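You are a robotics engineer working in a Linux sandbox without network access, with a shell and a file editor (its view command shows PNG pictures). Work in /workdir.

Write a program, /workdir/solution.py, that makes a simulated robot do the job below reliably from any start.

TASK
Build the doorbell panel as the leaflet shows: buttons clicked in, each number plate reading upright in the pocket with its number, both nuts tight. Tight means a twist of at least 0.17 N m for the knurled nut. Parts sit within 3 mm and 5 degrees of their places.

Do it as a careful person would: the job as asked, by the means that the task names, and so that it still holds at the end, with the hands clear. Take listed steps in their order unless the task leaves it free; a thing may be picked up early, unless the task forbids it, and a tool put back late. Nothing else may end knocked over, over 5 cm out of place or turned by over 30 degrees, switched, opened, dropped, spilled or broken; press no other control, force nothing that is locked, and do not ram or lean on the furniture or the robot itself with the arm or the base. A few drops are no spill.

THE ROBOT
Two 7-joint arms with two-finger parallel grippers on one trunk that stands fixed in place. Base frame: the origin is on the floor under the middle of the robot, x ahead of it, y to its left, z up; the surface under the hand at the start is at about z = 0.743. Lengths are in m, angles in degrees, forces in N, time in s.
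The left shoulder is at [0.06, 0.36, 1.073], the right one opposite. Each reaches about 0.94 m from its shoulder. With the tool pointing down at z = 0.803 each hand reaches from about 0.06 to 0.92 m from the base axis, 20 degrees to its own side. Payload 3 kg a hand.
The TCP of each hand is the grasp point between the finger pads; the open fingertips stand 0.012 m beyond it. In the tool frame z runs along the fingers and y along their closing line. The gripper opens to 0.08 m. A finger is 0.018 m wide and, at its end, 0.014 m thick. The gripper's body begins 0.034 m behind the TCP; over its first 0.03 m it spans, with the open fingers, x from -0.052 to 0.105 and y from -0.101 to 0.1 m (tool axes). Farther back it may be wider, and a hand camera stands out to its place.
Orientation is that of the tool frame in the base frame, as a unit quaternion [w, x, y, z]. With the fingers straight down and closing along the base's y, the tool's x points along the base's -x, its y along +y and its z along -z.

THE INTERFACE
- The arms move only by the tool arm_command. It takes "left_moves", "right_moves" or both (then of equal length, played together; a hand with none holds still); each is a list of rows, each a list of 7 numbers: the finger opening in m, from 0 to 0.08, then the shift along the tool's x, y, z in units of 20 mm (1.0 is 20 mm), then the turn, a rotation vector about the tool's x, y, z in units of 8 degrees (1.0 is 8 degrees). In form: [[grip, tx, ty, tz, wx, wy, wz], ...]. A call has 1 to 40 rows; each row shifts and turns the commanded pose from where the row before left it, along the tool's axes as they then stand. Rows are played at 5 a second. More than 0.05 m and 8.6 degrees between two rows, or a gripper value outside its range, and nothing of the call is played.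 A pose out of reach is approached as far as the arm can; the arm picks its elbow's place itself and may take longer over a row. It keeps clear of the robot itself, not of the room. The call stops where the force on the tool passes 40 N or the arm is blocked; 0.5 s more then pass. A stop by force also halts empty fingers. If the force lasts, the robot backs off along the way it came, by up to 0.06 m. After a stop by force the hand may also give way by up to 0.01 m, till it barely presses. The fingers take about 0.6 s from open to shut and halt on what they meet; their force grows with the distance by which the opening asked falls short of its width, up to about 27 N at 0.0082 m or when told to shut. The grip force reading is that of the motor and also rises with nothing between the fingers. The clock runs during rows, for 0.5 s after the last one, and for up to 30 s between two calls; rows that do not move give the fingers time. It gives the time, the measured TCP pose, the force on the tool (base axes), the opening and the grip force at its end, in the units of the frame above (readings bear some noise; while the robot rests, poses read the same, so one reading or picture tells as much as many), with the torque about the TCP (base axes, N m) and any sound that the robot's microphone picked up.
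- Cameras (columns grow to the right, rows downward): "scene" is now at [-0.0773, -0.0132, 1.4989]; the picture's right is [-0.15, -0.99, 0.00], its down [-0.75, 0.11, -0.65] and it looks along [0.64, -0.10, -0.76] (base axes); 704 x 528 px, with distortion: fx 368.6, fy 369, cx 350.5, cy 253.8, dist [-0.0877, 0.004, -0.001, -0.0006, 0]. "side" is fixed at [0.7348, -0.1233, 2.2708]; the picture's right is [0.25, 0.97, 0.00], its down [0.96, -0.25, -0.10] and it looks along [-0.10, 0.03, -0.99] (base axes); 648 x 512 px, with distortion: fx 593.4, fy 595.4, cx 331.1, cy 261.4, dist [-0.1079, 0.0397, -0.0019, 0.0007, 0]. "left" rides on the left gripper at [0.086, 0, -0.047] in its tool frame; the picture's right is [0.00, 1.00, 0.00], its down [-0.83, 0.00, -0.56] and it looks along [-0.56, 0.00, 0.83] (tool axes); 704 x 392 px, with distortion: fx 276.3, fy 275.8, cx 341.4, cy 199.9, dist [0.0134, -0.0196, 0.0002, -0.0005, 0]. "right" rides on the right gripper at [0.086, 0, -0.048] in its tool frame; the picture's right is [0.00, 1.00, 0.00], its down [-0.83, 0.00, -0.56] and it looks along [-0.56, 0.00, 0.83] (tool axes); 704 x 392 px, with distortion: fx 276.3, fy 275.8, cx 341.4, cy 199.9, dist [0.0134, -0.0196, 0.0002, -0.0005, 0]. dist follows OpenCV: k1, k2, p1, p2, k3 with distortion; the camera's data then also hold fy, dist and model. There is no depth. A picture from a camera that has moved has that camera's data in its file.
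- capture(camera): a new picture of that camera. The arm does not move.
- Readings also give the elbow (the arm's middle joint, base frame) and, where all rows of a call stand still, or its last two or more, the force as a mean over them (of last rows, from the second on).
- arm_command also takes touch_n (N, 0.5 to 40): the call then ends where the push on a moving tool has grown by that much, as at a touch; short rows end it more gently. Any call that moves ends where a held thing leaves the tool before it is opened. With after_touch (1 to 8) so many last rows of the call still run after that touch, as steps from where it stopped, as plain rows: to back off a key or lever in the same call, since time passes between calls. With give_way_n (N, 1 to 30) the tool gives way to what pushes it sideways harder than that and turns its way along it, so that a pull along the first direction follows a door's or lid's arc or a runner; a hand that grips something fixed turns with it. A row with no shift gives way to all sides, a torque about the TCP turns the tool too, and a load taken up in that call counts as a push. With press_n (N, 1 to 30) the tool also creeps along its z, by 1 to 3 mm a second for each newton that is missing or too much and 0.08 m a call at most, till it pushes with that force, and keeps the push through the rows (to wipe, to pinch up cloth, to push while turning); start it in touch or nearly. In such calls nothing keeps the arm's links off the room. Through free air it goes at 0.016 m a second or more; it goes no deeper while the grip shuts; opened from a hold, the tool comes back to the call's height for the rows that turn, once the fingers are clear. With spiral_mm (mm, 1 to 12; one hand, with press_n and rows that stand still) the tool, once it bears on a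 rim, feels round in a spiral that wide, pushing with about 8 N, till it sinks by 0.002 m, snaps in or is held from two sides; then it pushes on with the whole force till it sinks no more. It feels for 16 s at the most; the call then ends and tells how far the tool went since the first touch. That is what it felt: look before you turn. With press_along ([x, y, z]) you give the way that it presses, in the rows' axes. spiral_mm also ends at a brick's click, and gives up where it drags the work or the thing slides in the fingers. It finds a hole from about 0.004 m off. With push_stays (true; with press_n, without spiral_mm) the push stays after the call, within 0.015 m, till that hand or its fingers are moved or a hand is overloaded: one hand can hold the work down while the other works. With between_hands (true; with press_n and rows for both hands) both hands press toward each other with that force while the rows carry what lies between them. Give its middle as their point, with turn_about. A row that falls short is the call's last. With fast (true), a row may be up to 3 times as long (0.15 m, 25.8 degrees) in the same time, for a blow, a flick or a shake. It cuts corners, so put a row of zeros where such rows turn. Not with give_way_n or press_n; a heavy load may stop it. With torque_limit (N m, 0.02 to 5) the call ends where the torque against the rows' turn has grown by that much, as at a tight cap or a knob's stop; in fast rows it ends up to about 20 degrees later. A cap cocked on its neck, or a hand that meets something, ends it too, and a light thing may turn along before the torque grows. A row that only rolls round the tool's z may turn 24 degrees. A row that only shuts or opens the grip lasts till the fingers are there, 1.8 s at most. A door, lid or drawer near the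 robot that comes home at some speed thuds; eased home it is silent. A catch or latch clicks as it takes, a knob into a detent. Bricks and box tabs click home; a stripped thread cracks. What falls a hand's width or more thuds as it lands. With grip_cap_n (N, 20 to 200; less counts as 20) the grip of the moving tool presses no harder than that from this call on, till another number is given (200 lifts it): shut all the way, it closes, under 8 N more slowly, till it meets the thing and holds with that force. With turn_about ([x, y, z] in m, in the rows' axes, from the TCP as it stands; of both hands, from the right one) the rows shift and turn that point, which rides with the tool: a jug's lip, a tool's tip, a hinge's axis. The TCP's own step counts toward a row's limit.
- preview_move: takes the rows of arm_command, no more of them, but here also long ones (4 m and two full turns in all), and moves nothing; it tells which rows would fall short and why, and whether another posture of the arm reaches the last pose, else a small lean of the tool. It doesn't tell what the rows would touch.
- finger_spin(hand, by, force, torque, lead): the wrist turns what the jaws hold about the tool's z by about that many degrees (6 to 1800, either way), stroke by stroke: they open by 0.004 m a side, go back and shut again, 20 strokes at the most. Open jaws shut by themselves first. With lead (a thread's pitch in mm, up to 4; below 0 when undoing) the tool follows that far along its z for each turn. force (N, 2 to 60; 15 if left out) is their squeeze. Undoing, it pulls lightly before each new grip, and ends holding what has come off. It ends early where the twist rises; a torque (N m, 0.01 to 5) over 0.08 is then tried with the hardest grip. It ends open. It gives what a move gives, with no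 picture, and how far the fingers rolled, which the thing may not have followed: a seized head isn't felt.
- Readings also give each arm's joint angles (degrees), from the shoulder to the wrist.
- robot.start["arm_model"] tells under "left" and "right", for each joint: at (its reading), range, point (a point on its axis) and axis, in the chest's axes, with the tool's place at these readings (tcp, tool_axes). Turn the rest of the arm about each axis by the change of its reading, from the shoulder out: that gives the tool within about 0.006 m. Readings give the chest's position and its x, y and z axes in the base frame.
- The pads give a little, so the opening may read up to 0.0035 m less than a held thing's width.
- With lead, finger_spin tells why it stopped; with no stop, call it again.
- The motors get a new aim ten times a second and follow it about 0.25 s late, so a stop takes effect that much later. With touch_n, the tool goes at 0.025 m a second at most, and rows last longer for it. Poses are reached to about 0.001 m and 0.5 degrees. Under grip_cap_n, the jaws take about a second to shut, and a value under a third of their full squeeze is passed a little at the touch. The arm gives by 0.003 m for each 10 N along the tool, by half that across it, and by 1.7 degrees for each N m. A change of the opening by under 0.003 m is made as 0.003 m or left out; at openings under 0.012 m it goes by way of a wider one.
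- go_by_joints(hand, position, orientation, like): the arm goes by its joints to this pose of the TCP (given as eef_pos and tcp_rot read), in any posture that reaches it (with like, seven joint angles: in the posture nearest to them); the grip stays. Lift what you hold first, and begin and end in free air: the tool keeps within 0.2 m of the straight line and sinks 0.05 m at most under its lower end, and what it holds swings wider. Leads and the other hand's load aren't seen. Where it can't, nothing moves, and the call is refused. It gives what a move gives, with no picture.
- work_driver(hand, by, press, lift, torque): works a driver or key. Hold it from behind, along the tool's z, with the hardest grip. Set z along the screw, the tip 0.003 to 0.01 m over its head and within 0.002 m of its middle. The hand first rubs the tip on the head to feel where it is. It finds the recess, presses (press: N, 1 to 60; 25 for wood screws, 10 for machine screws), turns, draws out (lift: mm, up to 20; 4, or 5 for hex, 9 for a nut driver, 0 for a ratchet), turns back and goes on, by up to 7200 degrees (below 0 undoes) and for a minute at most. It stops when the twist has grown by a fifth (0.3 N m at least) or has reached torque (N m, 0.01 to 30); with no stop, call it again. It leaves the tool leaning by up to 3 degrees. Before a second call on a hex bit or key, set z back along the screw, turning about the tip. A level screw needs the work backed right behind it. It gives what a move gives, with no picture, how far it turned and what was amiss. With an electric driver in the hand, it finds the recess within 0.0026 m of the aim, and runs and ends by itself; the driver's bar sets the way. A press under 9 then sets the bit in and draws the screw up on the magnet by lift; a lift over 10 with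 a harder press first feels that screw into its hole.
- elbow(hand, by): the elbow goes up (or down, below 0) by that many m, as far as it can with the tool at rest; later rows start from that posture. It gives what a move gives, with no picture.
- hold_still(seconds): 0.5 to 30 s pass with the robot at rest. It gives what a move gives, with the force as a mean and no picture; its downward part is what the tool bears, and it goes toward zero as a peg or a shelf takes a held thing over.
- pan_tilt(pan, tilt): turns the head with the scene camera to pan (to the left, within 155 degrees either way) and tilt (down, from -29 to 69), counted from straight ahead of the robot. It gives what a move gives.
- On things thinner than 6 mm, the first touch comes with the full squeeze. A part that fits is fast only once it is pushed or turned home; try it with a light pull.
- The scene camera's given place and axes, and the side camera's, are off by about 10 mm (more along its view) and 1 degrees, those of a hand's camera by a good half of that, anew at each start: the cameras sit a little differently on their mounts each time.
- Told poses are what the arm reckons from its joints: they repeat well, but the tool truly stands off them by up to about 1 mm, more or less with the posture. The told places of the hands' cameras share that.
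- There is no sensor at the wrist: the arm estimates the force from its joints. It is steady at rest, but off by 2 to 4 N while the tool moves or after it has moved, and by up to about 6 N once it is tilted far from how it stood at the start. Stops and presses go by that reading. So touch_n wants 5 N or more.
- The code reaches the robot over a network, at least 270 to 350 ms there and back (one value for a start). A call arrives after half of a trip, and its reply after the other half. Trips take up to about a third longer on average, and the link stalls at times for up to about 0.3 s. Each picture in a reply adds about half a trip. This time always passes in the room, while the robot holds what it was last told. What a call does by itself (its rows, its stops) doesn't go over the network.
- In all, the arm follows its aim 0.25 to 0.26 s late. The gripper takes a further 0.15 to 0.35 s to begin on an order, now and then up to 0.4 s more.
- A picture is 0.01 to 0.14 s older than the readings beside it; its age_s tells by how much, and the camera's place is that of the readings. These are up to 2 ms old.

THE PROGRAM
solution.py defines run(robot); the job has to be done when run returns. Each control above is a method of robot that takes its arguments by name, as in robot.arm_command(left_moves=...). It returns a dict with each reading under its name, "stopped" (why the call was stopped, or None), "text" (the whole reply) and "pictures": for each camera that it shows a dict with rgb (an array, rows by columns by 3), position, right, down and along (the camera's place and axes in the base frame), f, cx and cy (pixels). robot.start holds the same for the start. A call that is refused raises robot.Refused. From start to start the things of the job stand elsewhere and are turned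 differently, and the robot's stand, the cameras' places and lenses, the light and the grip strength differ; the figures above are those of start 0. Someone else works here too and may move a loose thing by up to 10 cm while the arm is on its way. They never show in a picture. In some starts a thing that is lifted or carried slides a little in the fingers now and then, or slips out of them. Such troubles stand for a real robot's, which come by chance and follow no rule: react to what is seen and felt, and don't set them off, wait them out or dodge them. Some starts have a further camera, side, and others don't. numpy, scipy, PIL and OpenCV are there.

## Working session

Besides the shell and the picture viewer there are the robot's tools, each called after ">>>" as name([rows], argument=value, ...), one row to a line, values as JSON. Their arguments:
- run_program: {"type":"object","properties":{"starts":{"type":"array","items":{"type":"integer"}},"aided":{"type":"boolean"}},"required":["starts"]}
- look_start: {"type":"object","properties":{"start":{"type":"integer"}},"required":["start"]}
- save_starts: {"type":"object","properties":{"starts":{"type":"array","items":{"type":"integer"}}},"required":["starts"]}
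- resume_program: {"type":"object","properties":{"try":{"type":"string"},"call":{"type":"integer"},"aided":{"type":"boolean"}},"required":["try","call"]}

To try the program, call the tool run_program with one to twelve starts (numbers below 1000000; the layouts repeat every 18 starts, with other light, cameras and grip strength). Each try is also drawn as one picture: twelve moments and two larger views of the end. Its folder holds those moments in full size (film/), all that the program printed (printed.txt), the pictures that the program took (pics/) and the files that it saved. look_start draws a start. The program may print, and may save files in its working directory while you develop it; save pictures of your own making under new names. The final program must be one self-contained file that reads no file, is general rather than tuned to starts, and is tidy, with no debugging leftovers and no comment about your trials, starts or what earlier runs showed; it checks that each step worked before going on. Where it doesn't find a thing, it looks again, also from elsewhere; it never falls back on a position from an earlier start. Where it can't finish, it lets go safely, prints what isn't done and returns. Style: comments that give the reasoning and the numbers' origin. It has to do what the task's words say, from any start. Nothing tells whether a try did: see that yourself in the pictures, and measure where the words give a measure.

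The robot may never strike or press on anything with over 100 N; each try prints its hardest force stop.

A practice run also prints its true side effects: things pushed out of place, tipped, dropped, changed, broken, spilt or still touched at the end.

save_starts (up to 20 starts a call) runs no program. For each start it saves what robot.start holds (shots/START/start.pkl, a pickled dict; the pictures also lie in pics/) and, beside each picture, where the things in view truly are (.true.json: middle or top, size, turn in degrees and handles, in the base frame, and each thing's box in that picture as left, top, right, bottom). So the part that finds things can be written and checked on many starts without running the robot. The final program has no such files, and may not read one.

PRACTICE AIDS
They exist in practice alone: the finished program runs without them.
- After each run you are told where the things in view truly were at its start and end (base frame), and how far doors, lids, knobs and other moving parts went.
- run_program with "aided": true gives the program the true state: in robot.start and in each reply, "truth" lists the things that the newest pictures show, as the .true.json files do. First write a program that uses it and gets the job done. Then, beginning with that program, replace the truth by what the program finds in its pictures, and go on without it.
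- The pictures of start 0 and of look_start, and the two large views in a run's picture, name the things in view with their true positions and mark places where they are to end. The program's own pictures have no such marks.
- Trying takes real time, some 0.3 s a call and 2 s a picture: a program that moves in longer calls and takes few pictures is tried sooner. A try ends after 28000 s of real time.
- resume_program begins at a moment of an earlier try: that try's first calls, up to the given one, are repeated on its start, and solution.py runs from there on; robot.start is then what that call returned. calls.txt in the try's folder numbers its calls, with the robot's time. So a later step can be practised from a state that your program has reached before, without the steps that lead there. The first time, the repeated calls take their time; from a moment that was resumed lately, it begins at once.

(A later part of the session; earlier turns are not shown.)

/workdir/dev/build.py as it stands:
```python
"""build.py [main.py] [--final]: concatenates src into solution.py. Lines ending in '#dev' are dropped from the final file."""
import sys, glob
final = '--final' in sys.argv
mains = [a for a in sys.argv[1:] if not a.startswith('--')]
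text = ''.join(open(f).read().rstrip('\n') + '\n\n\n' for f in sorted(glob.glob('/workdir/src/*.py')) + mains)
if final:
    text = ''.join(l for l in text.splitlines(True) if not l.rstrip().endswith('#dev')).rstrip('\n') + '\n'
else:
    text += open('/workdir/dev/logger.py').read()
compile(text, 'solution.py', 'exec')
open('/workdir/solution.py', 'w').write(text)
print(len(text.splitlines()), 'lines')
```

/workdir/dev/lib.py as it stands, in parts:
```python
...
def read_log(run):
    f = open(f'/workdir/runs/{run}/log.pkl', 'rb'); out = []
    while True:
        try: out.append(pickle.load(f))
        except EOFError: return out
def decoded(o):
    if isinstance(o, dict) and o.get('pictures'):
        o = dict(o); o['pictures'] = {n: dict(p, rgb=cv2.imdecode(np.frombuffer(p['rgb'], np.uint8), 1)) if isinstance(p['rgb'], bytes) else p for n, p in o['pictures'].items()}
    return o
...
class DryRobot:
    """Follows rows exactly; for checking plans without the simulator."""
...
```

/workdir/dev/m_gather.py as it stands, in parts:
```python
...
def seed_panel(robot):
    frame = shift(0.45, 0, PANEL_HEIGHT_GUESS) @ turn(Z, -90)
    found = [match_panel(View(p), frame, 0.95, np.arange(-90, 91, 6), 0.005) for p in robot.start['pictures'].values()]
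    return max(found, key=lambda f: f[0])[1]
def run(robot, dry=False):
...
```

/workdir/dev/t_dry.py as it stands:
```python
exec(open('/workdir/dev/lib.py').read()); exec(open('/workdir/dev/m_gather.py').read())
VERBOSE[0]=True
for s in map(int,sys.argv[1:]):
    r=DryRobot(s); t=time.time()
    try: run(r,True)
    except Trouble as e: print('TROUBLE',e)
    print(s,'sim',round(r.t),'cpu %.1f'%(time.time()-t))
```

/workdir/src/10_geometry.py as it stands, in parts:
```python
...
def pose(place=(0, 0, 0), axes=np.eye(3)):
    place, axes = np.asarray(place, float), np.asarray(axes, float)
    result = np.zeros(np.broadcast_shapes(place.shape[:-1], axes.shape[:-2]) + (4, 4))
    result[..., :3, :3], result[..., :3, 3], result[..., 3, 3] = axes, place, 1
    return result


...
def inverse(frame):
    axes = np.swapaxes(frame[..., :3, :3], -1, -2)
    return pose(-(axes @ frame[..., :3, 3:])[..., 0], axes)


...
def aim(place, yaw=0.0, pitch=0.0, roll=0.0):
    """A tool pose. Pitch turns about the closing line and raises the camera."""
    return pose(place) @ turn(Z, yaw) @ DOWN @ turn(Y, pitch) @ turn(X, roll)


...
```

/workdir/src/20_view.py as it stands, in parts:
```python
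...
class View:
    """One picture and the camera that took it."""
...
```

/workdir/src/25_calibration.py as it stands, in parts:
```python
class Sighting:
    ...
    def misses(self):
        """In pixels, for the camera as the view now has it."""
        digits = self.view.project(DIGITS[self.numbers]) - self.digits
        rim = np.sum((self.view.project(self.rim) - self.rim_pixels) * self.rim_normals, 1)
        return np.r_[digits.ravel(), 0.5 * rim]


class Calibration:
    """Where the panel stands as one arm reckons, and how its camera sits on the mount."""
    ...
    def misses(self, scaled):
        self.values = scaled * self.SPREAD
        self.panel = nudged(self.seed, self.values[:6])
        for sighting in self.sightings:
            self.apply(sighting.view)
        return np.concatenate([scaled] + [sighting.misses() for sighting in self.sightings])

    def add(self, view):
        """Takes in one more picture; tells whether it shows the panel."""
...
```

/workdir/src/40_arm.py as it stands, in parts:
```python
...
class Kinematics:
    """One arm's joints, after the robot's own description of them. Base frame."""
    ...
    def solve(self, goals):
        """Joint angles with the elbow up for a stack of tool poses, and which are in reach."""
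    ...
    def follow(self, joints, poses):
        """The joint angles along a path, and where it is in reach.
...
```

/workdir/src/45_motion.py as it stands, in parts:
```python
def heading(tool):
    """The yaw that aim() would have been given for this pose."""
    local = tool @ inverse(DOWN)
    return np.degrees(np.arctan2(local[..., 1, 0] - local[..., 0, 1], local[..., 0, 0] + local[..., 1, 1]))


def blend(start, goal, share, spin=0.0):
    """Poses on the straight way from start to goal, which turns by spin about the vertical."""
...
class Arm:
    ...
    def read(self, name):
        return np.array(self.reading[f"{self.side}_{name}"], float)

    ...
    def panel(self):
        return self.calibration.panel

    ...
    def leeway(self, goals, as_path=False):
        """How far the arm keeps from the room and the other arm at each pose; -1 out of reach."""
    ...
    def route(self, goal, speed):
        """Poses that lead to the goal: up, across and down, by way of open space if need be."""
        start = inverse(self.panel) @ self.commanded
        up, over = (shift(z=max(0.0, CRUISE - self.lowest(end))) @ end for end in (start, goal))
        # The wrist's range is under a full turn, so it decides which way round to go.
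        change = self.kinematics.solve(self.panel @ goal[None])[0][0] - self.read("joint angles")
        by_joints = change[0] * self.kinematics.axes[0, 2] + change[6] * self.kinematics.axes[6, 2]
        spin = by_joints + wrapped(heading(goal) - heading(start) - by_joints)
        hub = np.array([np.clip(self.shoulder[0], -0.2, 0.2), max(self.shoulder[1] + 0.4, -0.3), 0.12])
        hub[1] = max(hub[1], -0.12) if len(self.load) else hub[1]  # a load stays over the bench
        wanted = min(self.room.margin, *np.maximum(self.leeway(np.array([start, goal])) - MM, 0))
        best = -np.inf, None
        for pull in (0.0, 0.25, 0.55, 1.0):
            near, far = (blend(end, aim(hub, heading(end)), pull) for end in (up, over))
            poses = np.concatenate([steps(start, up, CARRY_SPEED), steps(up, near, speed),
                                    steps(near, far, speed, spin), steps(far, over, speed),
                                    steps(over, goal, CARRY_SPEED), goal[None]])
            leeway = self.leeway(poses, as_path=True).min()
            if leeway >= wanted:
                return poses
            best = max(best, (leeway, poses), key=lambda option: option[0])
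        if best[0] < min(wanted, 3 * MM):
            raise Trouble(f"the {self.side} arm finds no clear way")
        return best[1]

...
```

```bash
cd /workdir && python3 - <<'E'
exec(open('/workdir/dev/lib.py').read()); exec(open('/workdir/dev/m_gather.py').read())
try: run(DryRobot(2),True)
except Trouble:
    tb=sys.exc_info()[2]
    while tb.tb_next: tb=tb.tb_next
    v=tb.tb_frame.f_locals; a=v['self']
    print(v['start'],v['goal'],v['wanted'],a.read('joint angles'),a.kinematics.solve(a.panel@v['goal'][None]))
    for P in (v['best'][1],v['poses']):
        print(a.leeway(P,True)); print(a.kinematics.follow(a.read('joint angles'),a.panel@P)[0].round()[::3])
E
```

```text
[[ 0.    -1.     0.    -0.25 ]
 [-1.     0.     0.     0.151]
 [ 0.     0.    -1.     0.15 ]
 [ 0.     0.     0.     1.   ]] [[ 0.321 -0.94   0.117 -0.465]
 [-0.883 -0.342 -0.321  0.211]
 [ 0.342  0.    -0.94   0.146]
 [ 0.     0.     0.     1.   ]] 0.014297601063238366 [  1.21   26.063   1.729 103.647  -0.989  50.305   9.378] (array([[-16.356,  55.218,   0.   ,  51.833,   3.283,  92.685,   9.208]]), array([ True]))
[ 0.043  0.07   0.054  0.039  0.024  0.011 -0.005 -0.009  0.005  0.015  0.015]
[[  2.  22.   2. 111.  -1.  47.  10.]
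 [ -2.  22.  -0. 110.   2.  54.  11.]
 [ -8.  31.  -4.  94.   6.  69.  11.]
 [-14.  55.  -4.  52.   7.  93.   8.]]
[ 0.052  0.088  0.124  0.14   0.135  0.129  0.129  0.129  0.13   0.134  0.137  0.126  0.097  0.068  0.038  0.009 -0.016  0.001  0.015  0.015]
[[  2.  21.   2. 113.  -1.  46.  11.]
 [  5.   6.   4. 137.  -1.  37.  16.]
 [  8.  -3.   7. 151.   1.  32.  27.]
 [  5.   0.   5. 146.   2.  35.  34.]
 [ -1.  12.  -1. 127.   5.  48.  21.]
 [ -7.  28.  -3. 100.   6.  66.  12.]
 [-14.  55.  -4.  52.   6.  93.   8.]]
```

```bash
cd /workdir && python3 - <<'E'
s=open('src/45_motion.py').read()
s=s.replace('''        for pull in (0.0, 0.25, 0.55, 1.0):
            near, far = (blend(end, aim(hub, heading(end)), pull) for end in (up, over))
''','''        for pull, sideways in ((0, 0), (0.25, 1), (0.5, 0), (0.55, 1), (0.85, 0.2), (1, 1)):
            near, far = (blend(end, aim(hub + (1 - sideways) * (end[:3, 3] - hub) * X, heading(end)), pull)
                         for end in (up, over))
''')
open('src/45_motion.py','w').write(s)
E
python3 dev/t_dry.py 2 && python3 dev/build.py dev/m_gather.py
```

```text
2 sim 86 cpu 4.0
862 lines
```

>>> run_program(starts=[1,2,3,4,6,7,8,9,10,11,14,16], aided=true)

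```text
start 1: the program ran to its end; ended at 117 s after 72 calls; force stops 0; side effects: none; picture: runs/011_start1/film.png
truly, at the start (base frame, m): round speaker middle [0.5, -0.307, 0.752], turned -8.0 degrees; number plate middle [0.785, -0.395, 0.752], turned 63.0 degrees; number plate middle [0.66, -0.262, 0.752], turned 102.0 degrees; number plate middle [0.754, -0.234, 0.752], turned 179.0 degrees; number plate middle [0.566, -0.201, 0.752], turned 13.0 degrees; number plate middle [0.588, -0.309, 0.752], turned -110.0 degrees; number plate middle [0.707, -0.362, 0.752], turned -91.0 degrees; number plate middle [0.508, -0.416, 0.752], turned 115.0 degrees; number plate middle [0.653, -0.361, 0.752], turned 14.0 degrees; face plate middle [0.501, 0.293, 0.756], turned -84.0 degrees; bell button middle [0.706, 0.423, 0.754], turned 146.0 degrees; bell button middle [0.713, 0.353, 0.754], turned -19.0 degrees; bell button middle [0.732, 0.472, 0.743], turned -54.0 degrees; bell button middle [0.709, 0.311, 0.754], turned 99.0 degrees; bell button middle [0.616, 0.329, 0.754], turned -10.0 degrees; bell button middle [0.667, 0.44, 0.754], turned 67.0 degrees
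truly, at the end (base frame, m): round speaker middle [0.5, -0.307, 0.752], turned -8.0 degrees; number plate middle [0.785, -0.395, 0.752], turned 63.0 degrees; number plate middle [0.66, -0.262, 0.752], turned 102.0 degrees; number plate middle [0.754, -0.234, 0.752], turned 179.0 degrees; number plate middle [0.566, -0.201, 0.752], turned 13.0 degrees; number plate middle [0.588, -0.309, 0.752], turned -110.0 degrees; number plate middle [0.707, -0.362, 0.752], turned -91.0 degrees; number plate middle [0.508, -0.416, 0.752], turned 115.0 degrees; number plate middle [0.653, -0.361, 0.752], turned 14.0 degrees; face plate middle [0.501, 0.293, 0.756], turned -84.0 degrees; bell button middle [0.706, 0.423, 0.754], turned 146.0 degrees; bell button middle [0.713, 0.353, 0.754], turned -19.0 degrees; bell button middle [0.732, 0.472, 0.743], turned -54.0 degrees; bell button middle [0.709, 0.311, 0.754], turned 99.0 degrees; bell button middle [0.616, 0.329, 0.754], turned -10.0 degrees; bell button middle [0.667, 0.44, 0.754], turned 67.0 degrees
real 181 cpu 7 sim 117 calls 72

start 2: the program ran to its end; ended at 121 s after 72 calls; force stops 0; side effects: none; picture: runs/011_start2/film.png
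truly, at the start (base frame, m): round speaker middle [0.435, -0.186, 0.753], turned -7.0 degrees; number plate middle [0.652, -0.406, 0.744], turned 76.0 degrees; number plate middle [0.526, -0.372, 0.752], turned 46.0 degrees; number plate middle [0.719, -0.18, 0.753], turned 21.0 degrees; number plate middle [0.554, -0.168, 0.753], turned -89.0 degrees; number plate middle [0.709, -0.371, 0.749], turned -122.0 degrees; number plate middle [0.513, -0.254, 0.753], turned -105.0 degrees; number plate middle [0.465, -0.427, 0.744], turned 92.0 degrees; number plate middle [0.604, -0.232, 0.753], turned -134.0 degrees; face plate middle [0.464, 0.349, 0.757], turned -85.0 degrees; bell button middle [0.681, 0.428, 0.755], turned -20.0 degrees; bell button middle [0.677, 0.483, 0.755], turned -104.0 degrees; bell button middle [0.699, 0.275, 0.755], turned 48.0 degrees; bell button middle [0.518, 0.525, 0.746], turned 91.0 degrees; bell button middle [0.56, 0.438, 0.755], turned 18.0 degrees; bell button middle [0.63, 0.497, 0.755], turned -35.0 degrees
truly, at the end (base frame, m): round speaker middle [0.435, -0.186, 0.753], turned -7.0 degrees; number plate middle [0.652, -0.406, 0.744], turned 76.0 degrees; number plate middle [0.526, -0.372, 0.752], turned 46.0 degrees; number plate middle [0.719, -0.18, 0.753], turned 21.0 degrees; number plate middle [0.554, -0.168, 0.753], turned -89.0 degrees; number plate middle [0.709, -0.371, 0.749], turned -122.0 degrees; number plate middle [0.513, -0.254, 0.753], turned -105.0 degrees; number plate middle [0.465, -0.427, 0.744], turned 92.0 degrees; number plate middle [0.604, -0.232, 0.753], turned -134.0 degrees; face plate middle [0.464, 0.349, 0.757], turned -85.0 degrees; bell button middle [0.681, 0.428, 0.755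], turned -20.0 degrees; bell button middle [0.677, 0.483, 0.755], turned -104.0 degrees; bell button middle [0.699, 0.275, 0.755], turned 48.0 degrees; bell button middle [0.518, 0.525, 0.746], turned 91.0 degrees; bell button middle [0.56, 0.438, 0.755], turned 18.0 degrees; bell button middle [0.63, 0.497, 0.755], turned -35.0 degrees
real 184 cpu 6 sim 120 calls 72

start 3: the program ran to its end; ended at 120 s after 72 calls; force stops 0; side effects: none; picture: runs/011_start3/film.png
truly, at the start (base frame, m): round speaker middle [0.556, -0.555, 0.748], turned 11.0 degrees; number plate middle [0.736, -0.55, 0.75], turned 179.0 degrees; number plate middle [0.757, -0.326, 0.757], turned -67.0 degrees; number plate middle [0.518, -0.344, 0.757], turned 70.0 degrees; number plate middle [0.677, -0.446, 0.757], turned -132.0 degrees; number plate middle [0.615, -0.463, 0.757], turned 49.0 degrees; number plate middle [0.669, -0.524, 0.755], turned -56.0 degrees; number plate middle [0.589, -0.339, 0.757], turned -18.0 degrees; number plate middle [0.672, -0.385, 0.757], turned -152.0 degrees; face plate middle [0.627, 0.209, 0.761], turned -97.0 degrees; bell button middle [0.803, 0.229, 0.759], turned 165.0 degrees; bell button middle [0.739, 0.211, 0.759], turned -133.0 degrees; bell button middle [0.783, 0.415, 0.75], turned -114.0 degrees; bell button middle [0.806, 0.191, 0.759], turned 42.0 degrees; bell button middle [0.841, 0.193, 0.759], turned -88.0 degrees; bell button middle [0.766, 0.355, 0.748], turned 174.0 degrees
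truly, at the end (base frame, m): round speaker middle [0.556, -0.555, 0.748], turned 11.0 degrees; number plate middle [0.736, -0.55, 0.75], turned 179.0 degrees; number plate middle [0.757, -0.326, 0.757], turned -67.0 degrees; number plate middle [0.518, -0.344, 0.757], turned 70.0 degrees; number plate middle [0.677, -0.446, 0.757], turned -132.0 degrees; number plate middle [0.615, -0.463, 0.757], turned 49.0 degrees; number plate middle [0.669, -0.524, 0.755], turned -56.0 degrees; number plate middle [0.589, -0.339, 0.757], turned -18.0 degrees; number plate middle [0.672, -0.385, 0.757], turned -152.0 degrees; face plate middle [0.627, 0.209, 0.761], turned -97.0 degrees; bell button middle [0.803, 0.229, 0.759], turned 165.0 degrees; bell button middle [0.739, 0.211, 0.759], turned -133.0 degrees; bell button middle [0.783, 0.415, 0.75], turned -114.0 degrees; bell button middle [0.806, 0.191, 0.759], turned 42.0 degrees; bell button middle [0.841, 0.193, 0.759], turned -88.0 degrees; bell button middle [0.766, 0.355, 0.748], turned 174.0 degrees
real 179 cpu 6 sim 119 calls 72

start 4: the program ran to its end; ended at 117 s after 72 calls; force stops 0; side effects: none; picture: runs/011_start4/film.png
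truly, at the start (base frame, m): round speaker middle [0.442, -0.099, 0.765], turned -174.0 degrees; number plate middle [0.65, -0.095, 0.765], turned 79.0 degrees; number plate middle [0.695, -0.269, 0.765], turned -170.0 degrees; number plate middle [0.721, -0.188, 0.765], turned 29.0 degrees; number plate middle [0.443, -0.182, 0.765], turned 23.0 degrees; number plate middle [0.506, -0.295, 0.765], turned -104.0 degrees; number plate middle [0.721, -0.073, 0.765], turned 162.0 degrees; number plate middle [0.449, -0.292, 0.765], turned 178.0 degrees; number plate middle [0.67, -0.361, 0.756], turned -46.0 degrees; face plate middle [0.466, 0.416, 0.769], turned -87.0 degrees; bell button middle [0.631, 0.436, 0.766], turned -112.0 degrees; bell button middle [0.688, 0.511, 0.766], turned -28.0 degrees; bell button middle [0.689, 0.396, 0.766], turned -48.0 degrees; bell button middle [0.572, 0.38, 0.766], turned 48.0 degrees; bell button middle [0.643, 0.471, 0.766], turned -120.0 degrees; bell button middle [0.571, 0.562, 0.766], turned 129.0 degrees
truly, at the end (base frame, m): round speaker middle [0.442, -0.099, 0.765], turned -174.0 degrees; number plate middle [0.65, -0.095, 0.765], turned 79.0 degrees; number plate middle [0.695, -0.269, 0.765], turned -170.0 degrees; number plate middle [0.721, -0.188, 0.765], turned 29.0 degrees; number plate middle [0.443, -0.182, 0.765], turned 23.0 degrees; number plate middle [0.506, -0.295, 0.765], turned -104.0 degrees; number plate middle [0.721, -0.073, 0.765], turned 162.0 degrees; number plate middle [0.449, -0.292, 0.765], turned 178.0 degrees; number plate middle [0.67, -0.361, 0.756], turned -46.0 degrees; face plate middle [0.466, 0.416, 0.769], turned -87.0 degrees; bell button middle [0.631, 0.436,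 0.766], turned -112.0 degrees; bell button middle [0.688, 0.511, 0.766], turned -28.0 degrees; bell button middle [0.689, 0.396, 0.766], turned -48.0 degrees; bell button middle [0.572, 0.38, 0.766], turned 48.0 degrees; bell button middle [0.643, 0.471, 0.766], turned -120.0 degrees; bell button middle [0.571, 0.562, 0.766], turned 129.0 degrees
real 180 cpu 6 sim 117 calls 72

start 6: the program ran to its end; ended at 112 s after 72 calls; force stops 0; side effects: none; picture: runs/011_start6/film.png
truly, at the start (base frame, m): round speaker middle [0.62, -0.293, 0.749], turned 92.0 degrees; number plate middle [0.53, -0.201, 0.749], turned -90.0 degrees; number plate middle [0.69, -0.253, 0.749], turned 83.0 degrees; number plate middle [0.737, -0.362, 0.749], turned -96.0 degrees; number plate middle [0.613, -0.223, 0.749], turned -79.0 degrees; number plate middle [0.815, -0.276, 0.749], turned 101.0 degrees; number plate middle [0.575, -0.474, 0.74], turned -2.0 degrees; number plate middle [0.544, -0.291, 0.749], turned -160.0 degrees; number plate middle [0.669, -0.386, 0.749], turned -114.0 degrees; face plate middle [0.555, 0.311, 0.753], turned -85.0 degrees; bell button middle [0.702, 0.387, 0.751], turned -22.0 degrees; bell button middle [0.661, 0.336, 0.751], turned -99.0 degrees; bell button middle [0.793, 0.414, 0.74], turned 95.0 degrees; bell button middle [0.688, 0.264, 0.751], turned -10.0 degrees; bell button middle [0.718, 0.445, 0.751], turned -86.0 degrees; bell button middle [0.742, 0.351, 0.751], turned -85.0 degrees
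truly, at the end (base frame, m): round speaker middle [0.62, -0.293, 0.749], turned 92.0 degrees; number plate middle [0.53, -0.201, 0.749], turned -90.0 degrees; number plate middle [0.69, -0.253, 0.749], turned 83.0 degrees; number plate middle [0.737, -0.362, 0.749], turned -96.0 degrees; number plate middle [0.613, -0.223, 0.749], turned -79.0 degrees; number plate middle [0.815, -0.276, 0.749], turned 101.0 degrees; number plate middle [0.575, -0.474, 0.74], turned -2.0 degrees; number plate middle [0.544, -0.291, 0.749], turned -160.0 degrees; number plate middle [0.669, -0.386, 0.749], turned -114.0 degrees; face plate middle [0.555, 0.311, 0.753], turned -85.0 degrees; bell button middle [0.702, 0.387, 0.751], turned -22.0 degrees; bell button middle [0.661, 0.336, 0.751], turned -99.0 degrees; bell button middle [0.793, 0.414, 0.74], turned 95.0 degrees; bell button middle [0.688, 0.264, 0.751], turned -10.0 degrees; bell button middle [0.718, 0.445, 0.751], turned -86.0 degrees; bell button middle [0.742, 0.351, 0.751], turned -85.0 degrees
real 177 cpu 6 sim 111 calls 72

start 7: the program ran to its end; ended at 114 s after 72 calls; force stops 0; side effects: none; picture: runs/011_start7/film.png
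truly, at the start (base frame, m): round speaker middle [0.468, -0.359, 0.749], turned 72.0 degrees; number plate middle [0.642, -0.36, 0.749], turned -102.0 degrees; number plate middle [0.591, -0.307, 0.749], turned 126.0 degrees; number plate middle [0.538, -0.282, 0.749], turned 103.0 degrees; number plate middle [0.696, -0.25, 0.749], turned 82.0 degrees; number plate middle [0.69, -0.364, 0.749], turned 90.0 degrees; number plate middle [0.708, -0.437, 0.749], turned 145.0 degrees; number plate middle [0.523, -0.471, 0.74], turned 69.0 degrees; number plate middle [0.444, -0.45, 0.745], turned 46.0 degrees; face plate middle [0.551, 0.283, 0.753], turned -93.0 degrees; bell button middle [0.767, 0.356, 0.75], turned -18.0 degrees; bell button middle [0.665, 0.329, 0.75], turned 46.0 degrees; bell button middle [0.698, 0.222, 0.75], turned -123.0 degrees; bell button middle [0.748, 0.23, 0.75], turned -134.0 degrees; bell button middle [0.74, 0.411, 0.75], turned -95.0 degrees; bell button middle [0.679, 0.365, 0.75], turned 0.0 degrees
truly, at the end (base frame, m): round speaker middle [0.468, -0.359, 0.749], turned 72.0 degrees; number plate middle [0.642, -0.36, 0.749], turned -102.0 degrees; number plate middle [0.591, -0.307, 0.749], turned 126.0 degrees; number plate middle [0.538, -0.282, 0.749], turned 103.0 degrees; number plate middle [0.696, -0.25, 0.749], turned 82.0 degrees; number plate middle [0.69, -0.364, 0.749], turned 90.0 degrees; number plate middle [0.708, -0.437, 0.749], turned 145.0 degrees; number plate middle [0.523, -0.471, 0.74], turned 69.0 degrees; number plate middle [0.444, -0.45, 0.745], turned 46.0 degrees; face plate middle [0.551, 0.283, 0.753], turned -93.0 degrees; bell button middle [0.767, 0.356, 0.75], turned -18.0 degrees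; bell button middle [0.665, 0.329, 0.75], turned 46.0 degrees; bell button middle [0.698, 0.222, 0.75], turned -123.0 degrees; bell button middle [0.748, 0.23, 0.75], turned -134.0 degrees; bell button middle [0.74, 0.411, 0.75], turned -95.0 degrees; bell button middle [0.679, 0.365, 0.75], turned 0.0 degrees
real 178 cpu 6 sim 114 calls 72

start 8: the program ran to its end; ended at 115 s after 72 calls; force stops 0; side effects: none; picture: runs/011_start8/film.png
truly, at the start (base frame, m): round speaker middle [0.554, -0.151, 0.75], turned -3.0 degrees; number plate middle [0.492, -0.339, 0.75], turned -118.0 degrees; number plate middle [0.562, -0.222, 0.75], turned 146.0 degrees; number plate middle [0.75, -0.247, 0.75], turned 7.0 degrees; number plate middle [0.712, -0.352, 0.747], turned -128.0 degrees; number plate middle [0.762, -0.184, 0.75], turned 71.0 degrees; number plate middle [0.682, -0.169, 0.75], turned -74.0 degrees; number plate middle [0.629, -0.409, 0.741], turned 131.0 degrees; number plate middle [0.776, -0.331, 0.75], turned 72.0 degrees; face plate middle [0.545, 0.375, 0.754], turned -89.0 degrees; bell button middle [0.789, 0.412, 0.741], turned -88.0 degrees; bell button middle [0.695, 0.392, 0.752], turned 92.0 degrees; bell button middle [0.707, 0.326, 0.752], turned -16.0 degrees; bell button middle [0.673, 0.574, 0.743], turned 23.0 degrees; bell button middle [0.727, 0.474, 0.752], turned -24.0 degrees; bell button middle [0.693, 0.467, 0.752], turned -66.0 degrees
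truly, at the end (base frame, m): round speaker middle [0.554, -0.151, 0.75], turned -3.0 degrees; number plate middle [0.492, -0.339, 0.75], turned -118.0 degrees; number plate middle [0.562, -0.222, 0.75], turned 146.0 degrees; number plate middle [0.75, -0.247, 0.75], turned 7.0 degrees; number plate middle [0.712, -0.352, 0.747], turned -128.0 degrees; number plate middle [0.762, -0.184, 0.75], turned 71.0 degrees; number plate middle [0.682, -0.169, 0.75], turned -74.0 degrees; number plate middle [0.629, -0.409, 0.741], turned 131.0 degrees; number plate middle [0.776, -0.331, 0.75], turned 72.0 degrees; face plate middle [0.545, 0.375, 0.754], turned -89.0 degrees; bell button middle [0.789, 0.412, 0.741], turned -88.0 degrees; bell button middle [0.695, 0.392, 0.752], turned 92.0 degrees; bell button middle [0.707, 0.326, 0.752], turned -16.0 degrees; bell button middle [0.673, 0.574, 0.743], turned 23.0 degrees; bell button middle [0.727, 0.474, 0.752], turned -24.0 degrees; bell button middle [0.693, 0.467, 0.752], turned -66.0 degrees
real 183 cpu 6 sim 115 calls 72

start 9: the program ran to its end; ended at 121 s after 72 calls; force stops 0; side effects: none; picture: runs/011_start9/film.png
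truly, at the start (base frame, m): round speaker middle [0.776, -0.231, 0.752], turned 58.0 degrees; number plate middle [0.774, -0.061, 0.752], turned 100.0 degrees; number plate middle [0.817, -0.017, 0.752], turned -84.0 degrees; number plate middle [0.616, -0.121, 0.752], turned -110.0 degrees; number plate middle [0.667, -0.065, 0.752], turned -78.0 degrees; number plate middle [0.685, -0.171, 0.752], turned 152.0 degrees; number plate middle [0.872, -0.073, 0.752], turned -80.0 degrees; number plate middle [0.678, -0.296, 0.743], turned -36.0 degrees; number plate middle [0.867, -0.003, 0.752], turned 115.0 degrees; face plate middle [0.594, 0.468, 0.756], turned -84.0 degrees; bell button middle [0.727, 0.53, 0.754], turned 85.0 degrees; bell button middle [0.713, 0.613, 0.754], turned 67.0 degrees; bell button middle [0.705, 0.458, 0.754], turned -51.0 degrees; bell button middle [0.718, 0.396, 0.754], turned -81.0 degrees; bell button middle [0.811, 0.544, 0.754], turned 154.0 degrees; bell button middle [0.693, 0.522, 0.754], turned -174.0 degrees
truly, at the end (base frame, m): round speaker middle [0.776, -0.231, 0.752], turned 58.0 degrees; number plate middle [0.774, -0.061, 0.752], turned 100.0 degrees; number plate middle [0.817, -0.017, 0.752], turned -84.0 degrees; number plate middle [0.616, -0.121, 0.752], turned -110.0 degrees; number plate middle [0.667, -0.065, 0.752], turned -78.0 degrees; number plate middle [0.685, -0.171, 0.752], turned 152.0 degrees; number plate middle [0.872, -0.073, 0.752], turned -80.0 degrees; number plate middle [0.678, -0.296, 0.743], turned -36.0 degrees; number plate middle [0.867, -0.003, 0.752], turned 115.0 degrees; face plate middle [0.594, 0.468, 0.756], turned -84.0 degrees; bell button middle [0.727, 0.53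, 0.754], turned 85.0 degrees; bell button middle [0.713, 0.613, 0.754], turned 67.0 degrees; bell button middle [0.705, 0.458, 0.754], turned -51.0 degrees; bell button middle [0.718, 0.396, 0.754], turned -81.0 degrees; bell button middle [0.811, 0.544, 0.754], turned 154.0 degrees; bell button middle [0.693, 0.522, 0.754], turned -174.0 degrees
real 187 cpu 6 sim 121 calls 72

start 10: the program ran to its end; ended at 114 s after 72 calls; force stops 0; side effects: none; picture: runs/011_start10/film.png
truly, at the start (base frame, m): round speaker middle [0.586, -0.277, 0.756], turned -157.0 degrees; number plate middle [0.784, -0.362, 0.756], turned 14.0 degrees; number plate middle [0.66, -0.217, 0.756], turned -80.0 degrees; number plate middle [0.732, -0.356, 0.756], turned 103.0 degrees; number plate middle [0.526, -0.33, 0.756], turned 9.0 degrees; number plate middle [0.534, -0.21, 0.756], turned -95.0 degrees; number plate middle [0.729, -0.219, 0.756], turned 22.0 degrees; number plate middle [0.613, -0.368, 0.756], turned 126.0 degrees; number plate middle [0.753, -0.444, 0.747], turned -53.0 degrees; face plate middle [0.528, 0.308, 0.76], turned -83.0 degrees; bell button middle [0.638, 0.452, 0.758], turned 179.0 degrees; bell button middle [0.639, 0.334, 0.758], turned 4.0 degrees; bell button middle [0.698, 0.492, 0.749], turned 150.0 degrees; bell button middle [0.783, 0.29, 0.747], turned -86.0 degrees; bell button middle [0.704, 0.357, 0.758], turned -104.0 degrees; bell button middle [0.729, 0.457, 0.758], turned -67.0 degrees
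truly, at the end (base frame, m): round speaker middle [0.586, -0.277, 0.756], turned -157.0 degrees; number plate middle [0.784, -0.362, 0.756], turned 14.0 degrees; number plate middle [0.66, -0.217, 0.756], turned -80.0 degrees; number plate middle [0.732, -0.356, 0.756], turned 103.0 degrees; number plate middle [0.526, -0.33, 0.756], turned 9.0 degrees; number plate middle [0.534, -0.21, 0.756], turned -95.0 degrees; number plate middle [0.729, -0.219, 0.756], turned 22.0 degrees; number plate middle [0.613, -0.368, 0.756], turned 126.0 degrees; number plate middle [0.753, -0.444, 0.747], turned -53.0 degrees; face plate middle [0.528, 0.308, 0.76], turned -83.0 degrees; bell button middle [0.638, 0.452, 0.758], turned 179.0 degrees; bell button middle [0.639, 0.334, 0.758], turned 4.0 degrees; bell button middle [0.698, 0.492, 0.749], turned 150.0 degrees; bell button middle [0.783, 0.29, 0.747], turned -86.0 degrees; bell button middle [0.704, 0.357, 0.758], turned -104.0 degrees; bell button middle [0.729, 0.457, 0.758], turned -67.0 degrees
real 168 cpu 6 sim 114 calls 72

start 11: the program ran to its end; ended at 115 s after 72 calls; force stops 0; side effects: none; picture: runs/011_start11/film.png
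truly, at the start (base frame, m): round speaker middle [0.417, -0.288, 0.752], turned -87.0 degrees; number plate middle [0.476, -0.521, 0.743], turned -95.0 degrees; number plate middle [0.525, -0.288, 0.752], turned -93.0 degrees; number plate middle [0.655, -0.391, 0.752], turned -29.0 degrees; number plate middle [0.446, -0.436, 0.752], turned 125.0 degrees; number plate middle [0.414, -0.524, 0.743], turned 45.0 degrees; number plate middle [0.607, -0.308, 0.752], turned 124.0 degrees; number plate middle [0.579, -0.395, 0.752], turned -85.0 degrees; number plate middle [0.586, -0.472, 0.752], turned -163.0 degrees; face plate middle [0.511, 0.254, 0.756], turned -96.0 degrees; bell button middle [0.619, 0.277, 0.754], turned -127.0 degrees; bell button middle [0.657, 0.356, 0.754], turned 119.0 degrees; bell button middle [0.727, 0.157, 0.754], turned 151.0 degrees; bell button middle [0.675, 0.224, 0.754], turned 2.0 degrees; bell button middle [0.725, 0.36, 0.754], turned -73.0 degrees; bell button middle [0.669, 0.269, 0.754], turned 147.0 degrees
truly, at the end (base frame, m): round speaker middle [0.417, -0.288, 0.752], turned -87.0 degrees; number plate middle [0.476, -0.521, 0.743], turned -95.0 degrees; number plate middle [0.525, -0.288, 0.752], turned -93.0 degrees; number plate middle [0.655, -0.391, 0.752], turned -29.0 degrees; number plate middle [0.446, -0.436, 0.752], turned 125.0 degrees; number plate middle [0.414, -0.524, 0.743], turned 45.0 degrees; number plate middle [0.607, -0.308, 0.752], turned 124.0 degrees; number plate middle [0.579, -0.395, 0.752], turned -85.0 degrees; number plate middle [0.586, -0.472, 0.752], turned -163.0 degrees; face plate middle [0.511, 0.254, 0.756], turned -96.0 degrees; bell button middle [0.619, 0.277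, 0.754], turned -127.0 degrees; bell button middle [0.657, 0.356, 0.754], turned 119.0 degrees; bell button middle [0.727, 0.157, 0.754], turned 151.0 degrees; bell button middle [0.675, 0.224, 0.754], turned 2.0 degrees; bell button middle [0.725, 0.36, 0.754], turned -73.0 degrees; bell button middle [0.669, 0.269, 0.754], turned 147.0 degrees
real 175 cpu 6 sim 115 calls 72

start 14: the program ran to its end; ended at 114 s after 72 calls; force stops 0; side effects: none; picture: runs/011_start14/film.png
truly, at the start (base frame, m): round speaker middle [0.464, -0.102, 0.754], turned -83.0 degrees; number plate middle [0.676, -0.156, 0.754], turned 147.0 degrees; number plate middle [0.665, -0.039, 0.754], turned 144.0 degrees; number plate middle [0.683, -0.311, 0.745], turned -121.0 degrees; number plate middle [0.53, -0.133, 0.754], turned 177.0 degrees; number plate middle [0.746, -0.23, 0.754], turned 108.0 degrees; number plate middle [0.575, -0.268, 0.754], turned 62.0 degrees; number plate middle [0.601, -0.065, 0.754], turned -57.0 degrees; number plate middle [0.75, -0.141, 0.754], turned 173.0 degrees; face plate middle [0.455, 0.438, 0.758], turned -83.0 degrees; bell button middle [0.597, 0.563, 0.756], turned 85.0 degrees; bell button middle [0.645, 0.487, 0.756], turned -175.0 degrees; bell button middle [0.802, 0.483, 0.747], turned -71.0 degrees; bell button middle [0.615, 0.446, 0.756], turned -177.0 degrees; bell button middle [0.569, 0.615, 0.745], turned 9.0 degrees; bell button middle [0.576, 0.521, 0.756], turned 18.0 degrees
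truly, at the end (base frame, m): round speaker middle [0.464, -0.102, 0.754], turned -83.0 degrees; number plate middle [0.676, -0.156, 0.754], turned 147.0 degrees; number plate middle [0.665, -0.039, 0.754], turned 144.0 degrees; number plate middle [0.683, -0.311, 0.745], turned -121.0 degrees; number plate middle [0.53, -0.133, 0.754], turned 177.0 degrees; number plate middle [0.746, -0.23, 0.754], turned 108.0 degrees; number plate middle [0.575, -0.268, 0.754], turned 62.0 degrees; number plate middle [0.601, -0.065, 0.754], turned -57.0 degrees; number plate middle [0.75, -0.141, 0.754], turned 173.0 degrees; face plate middle [0.455, 0.438, 0.758], turned -83.0 degrees; bell button middle [0.597, 0.563, 0.756], turned 85.0 degrees; bell button middle [0.645, 0.487, 0.756], turned -175.0 degrees; bell button middle [0.802, 0.483, 0.747], turned -71.0 degrees; bell button middle [0.615, 0.446, 0.756], turned -177.0 degrees; bell button middle [0.569, 0.615, 0.745], turned 9.0 degrees; bell button middle [0.576, 0.521, 0.756], turned 18.0 degrees
real 184 cpu 6 sim 114 calls 72

start 16: the program ran to its end; ended at 112 s after 72 calls; force stops 0; side effects: none; picture: runs/011_start16/film.png
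truly, at the start (base frame, m): round speaker middle [0.531, -0.142, 0.75], turned -85.0 degrees; number plate middle [0.772, -0.308, 0.748], turned -99.0 degrees; number plate middle [0.647, -0.103, 0.75], turned 103.0 degrees; number plate middle [0.598, -0.298, 0.75], turned 24.0 degrees; number plate middle [0.601, -0.193, 0.75], turned 83.0 degrees; number plate middle [0.677, -0.178, 0.75], turned 125.0 degrees; number plate middle [0.73, -0.244, 0.75], turned 90.0 degrees; number plate middle [0.68, -0.315, 0.748], turned -129.0 degrees; number plate middle [0.8, -0.124, 0.75], turned -23.0 degrees; face plate middle [0.541, 0.398, 0.754], turned -85.0 degrees; bell button middle [0.648, 0.544, 0.751], turned 76.0 degrees; bell button middle [0.762, 0.487, 0.751], turned 39.0 degrees; bell button middle [0.717, 0.615, 0.742], turned 46.0 degrees; bell button middle [0.754, 0.58, 0.741], turned 2.0 degrees; bell button middle [0.706, 0.479, 0.751], turned 20.0 degrees; bell button middle [0.637, 0.472, 0.751], turned -101.0 degrees
truly, at the end (base frame, m): round speaker middle [0.531, -0.142, 0.75], turned -85.0 degrees; number plate middle [0.772, -0.308, 0.748], turned -99.0 degrees; number plate middle [0.647, -0.103, 0.75], turned 103.0 degrees; number plate middle [0.598, -0.298, 0.75], turned 24.0 degrees; number plate middle [0.601, -0.193, 0.75], turned 83.0 degrees; number plate middle [0.677, -0.178, 0.75], turned 125.0 degrees; number plate middle [0.73, -0.244, 0.75], turned 90.0 degrees; number plate middle [0.68, -0.315, 0.748], turned -129.0 degrees; number plate middle [0.8, -0.124, 0.75], turned -23.0 degrees; face plate middle [0.541, 0.398, 0.754], turned -85.0 degrees; bell button middle [0.648, 0.544, 0.751], turned 76.0 degrees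; bell button middle [0.762, 0.487, 0.751], turned 39.0 degrees; bell button middle [0.717, 0.615, 0.742], turned 46.0 degrees; bell button middle [0.754, 0.58, 0.741], turned 2.0 degrees; bell button middle [0.706, 0.479, 0.751], turned 20.0 degrees; bell button middle [0.637, 0.472, 0.751], turned -101.0 degrees
real 175 cpu 6 sim 111 calls 72
```

```bash
cd /workdir && cat >> dev/lib.py <<'E'
GATHER = ['010_start0'] + [f'011_start{s}' for s in (1, 2, 3, 4, 6, 7, 8, 9, 10, 11, 14, 16)] + ['009_start13']
def load_views(run):
    L = read_log(run); st = last = L[0][2]; views = []
    for i, (n, k, o) in enumerate(L):
        if n == 'capture' and k['camera'] in ('left', 'right'):
            s = k['camera']; v = View(decoded(o)['pictures'][s]); v.side = s; v.index = i
            v.joints = np.array(last[s + '_joint angles']); v.gap = last[s + '_finger_gap']
            t0 = pose(st[s + '_eef_pos'], Rotation.from_quat(np.roll(st[s + '_tcp_rot'], -1)).as_matrix())
            v.told_tool = v.told @ inverse(inverse(t0) @ View(st['pictures'][s]).told)
            v.read_tool = pose(last[s + '_eef_pos'], Rotation.from_quat(np.roll(last[s + '_tcp_rot'], -1)).as_matrix())
            views.append(v)
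        if isinstance(o, dict) and 'left_eef_pos' in o: last = o
    return st, views
E
cat > dev/t_cal0.py <<'E'
exec(open('/workdir/dev/lib.py').read()); exec(open('/workdir/dev/m_gather.py').read())
class R: pass
data={}
for run in GATHER:
    st,views=load_views(run); R.start=st; panel=seed_panel(R)
    for side in('right','left'):
        vs=[v for v in views if v.side==side]
        if not vs: continue
        c=Calibration(panel); ok=[]
        for v in vs:
            v.tool=inverse(c.panel)@v.told_tool
            ok.append(c.add(v))
        panel=c.panel
        print(run,side,''.join('+' if o else '-' for o in ok),np.array([np.sqrt(np.mean(s.misses()**2)) for s in c.sightings]).round(1), (c.values[6:]*1000).round(1))
        for s in c.sightings: s.view._slopes=None; s.view._usable=None; s.view.rgb=None
        data[run,side]=(Kinematics(st,side),c)
pickle.dump(data,open('/workdir/tmp/cal.pkl','wb'))
E
time python3 dev/t_cal0.py
```

```text
010_start0 right ++++++++++++----- [0.2 0.2 0.2 0.2 0.1 0.1 0.2 0.3 0.1 0.1 0.2 0.1] [ -4.5  -0.7  -1.5 -23.1   5.    8.4  -0.1]
010_start0 left ++++++++++-+---- [0.7 0.4 0.2 0.2 0.1 0.1 0.1 0.2 0.3 0.3 0.2] [ 3.2  0.8  3.3 -5.3  0.4  5.4 -0.3]
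011_start1 right ++++++++++++----- [2.3 0.2 0.2 0.2 0.3 0.4 0.2 0.2 0.2 0.2 0.1 0.2] [-1.2  2.1 -6.6  1.1  3.4 -5.   1.3]
011_start1 left ++++++++++-+---- [0.1 0.3 0.2 0.2 0.1 0.2 0.2 0.3 0.3 0.3 0.2] [-1.5 -2.1  4.8  2.  -1.3 -8.9 -0.2]
011_start2 right ++++++++++++----- [0.1 0.2 0.2 0.1 0.1 0.1 0.2 0.1 0.1 0.2 0.2 0.1] [-5.8  1.2  4.2 18.1  9.2  3.2 -0.3]
011_start2 left ++++++++++-+---- [1.5 0.3 0.2 0.2 0.2 0.2 0.2 0.2 0.2 0.2 0.1] [ -2.3   0.  -11.   -3.1   4.2  -4.3   1.4]
011_start3 right ++++++++++++----- [1.4 0.1 0.4 0.4 0.3 0.1 0.1 0.2 0.3 0.3 0.4 0.3] [-6.3 -6.4 -4.9  3.9  8.  -1.  -1.1]
011_start3 left ++++++-+++------ [0.2 0.3 0.2 0.2 0.1 0.4 0.2 0.2 0.2] [ 7.1 -3.7 -3.5 -2.8  9.8 -6.7 -1.2]
011_start4 right ++++++++++++----- [0.2 0.2 0.2 0.3 0.2 0.2 0.2 0.3 0.4 0.1 0.2 0.1] [-0.1 -0.2 -0.3 -0.1  2.5  1.8  0.4]
011_start4 left ++++++++++-+---- [0.2 0.2 0.2 0.2 0.2 0.1 0.1 0.1 0.3 0.2 0.1] [ 1.1 -3.3  2.9 -5.4 -0.8  0.3 -0. ]
011_start6 right ++++++++++++----- [1.7 0.2 0.2 0.2 0.1 0.2 0.1 0.3 0.3 0.4 0.2 0.1] [-2.4  0.2 -3.9  2.3  4.   0.4 -0.3]
011_start6 left ++++++++++-+---- [0.3 0.2 0.2 0.2 0.2 0.1 0.1 0.2 0.2 0.2 0.2] [-1.2  4.7  4.7  2.8 -1.  -3.1 -0.8]
011_start7 right ++++++++++++----- [1.4 0.2 0.2 0.2 0.3 0.2 0.2 0.3 0.3 0.2 0.2 0.2] [ 5.5  1.9  2.1  8.1 -6.9 -1.2 -0.9]
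011_start7 left ++++++++++-+---- [0.1 0.3 0.3 0.2 0.1 0.2 0.1 0.2 0.3 0.3 0.1] [-2.9  1.  -2.8 -6.2 -4.6  2.3  0.9]
011_start8 right ++++++++++++----- [1.4 0.2 0.2 0.2 0.2 0.3 0.2 0.2 0.2 0.3 0.2 0.3] [ 2.   1.4 -1.1 -1.4 -4.6 -7.2 -1.1]
011_start8 left ++++++++++-+---- [0.2 0.3 0.1 0.2 0.2 0.2 0.2 0.2 0.2 0.2 0.2] [-4.1 -0.6 -0.4  3.9 -0.6  2.8 -1.5]
011_start9 right +++++++++-++----- [0.2 0.1 0.2 0.1 0.1 0.1 0.1 0.1 0.4 0.1 0.1] [ -4.1  -0.9 -10.3  -3.3   9.7   1.9   1.6]
011_start9 left ++++++++++------ [0.8 0.1 0.3 0.2 0.2 0.2 0.1 0.2 0.2 0.2] [ 1.9 -3.   5.4  1.4  2.7  0.4  0.2]
011_start10 right ++++++++++++----- [0.2 0.2 0.2 0.3 0.4 1.1 0.2 0.1 0.6 0.2 0.1 0.1] [  5.3  -7.1   0.1   8.5  -7.6 -10.9   0.9]
011_start10 left ++++++++++++---- [1.5 0.3 0.2 0.2 0.4 0.7 0.2 0.2 0.2 0.2 0.1 0.3] [ -1.3   1.2 -16.5  -4.8  -0.8  -7.4   0.7]
011_start11 right ++++++++++++----- [0.2 0.2 0.2 0.2 0.2 0.5 0.1 0.2 0.3 0.2 0.2 0.1] [ 3.6 -3.  -0.1 -8.4 -6.6 11.5  0.5]
011_start11 left ++++++++++++---- [1.5 0.3 0.2 0.1 0.3 0.2 0.2 0.3 0.2 0.3 0.2 0.2] [ -4.4   0.6 -16.2   6.3  -6.4  -2.5  -0.2]
011_start14 right ++++++++++++----- [1.4 0.3 0.3 0.3 0.2 0.1 0.2 0.1 0.3 0.5 0.3 0.1] [-1.7  1.  -1.7  0.2  1.4 -2.9 -1.6]
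011_start14 left ++++++++++-+---- [0.2 0.2 0.2 0.2 0.2 0.2 0.3 0.2 0.2 0.2 0.2] [-1.4  3.9 -4.1 -7.1  1.2  8.1  2. ]
011_start16 right ++++++++++++----- [1.1 0.3 0.2 0.3 0.2 0.2 0.2 0.2 0.2 0.3 0.2 0.2] [ 5.1 -1.9  0.5  1.1 -2.9  1.4  0.7]
011_start16 left ++++++++++-+---- [0.2 0.2 0.3 0.3 0.2 0.2 0.2 0.3 0.2 0.4 0.3] [ -5.6   0.4  -3.   -8.1   3.3 -10.   -0.2]
009_start13 right ++++++++++++-----+----- [1.4 0.2 0.2 0.1 0.2 0.3 0.2 0.2 0.1 0.1 0.3 0.2 0.2] [-1.  -3.  -3.8 -0.8  3.9  2.2 -1.4]
real	1m14.057s
user	1m14.868s
sys	0m0.655s
```

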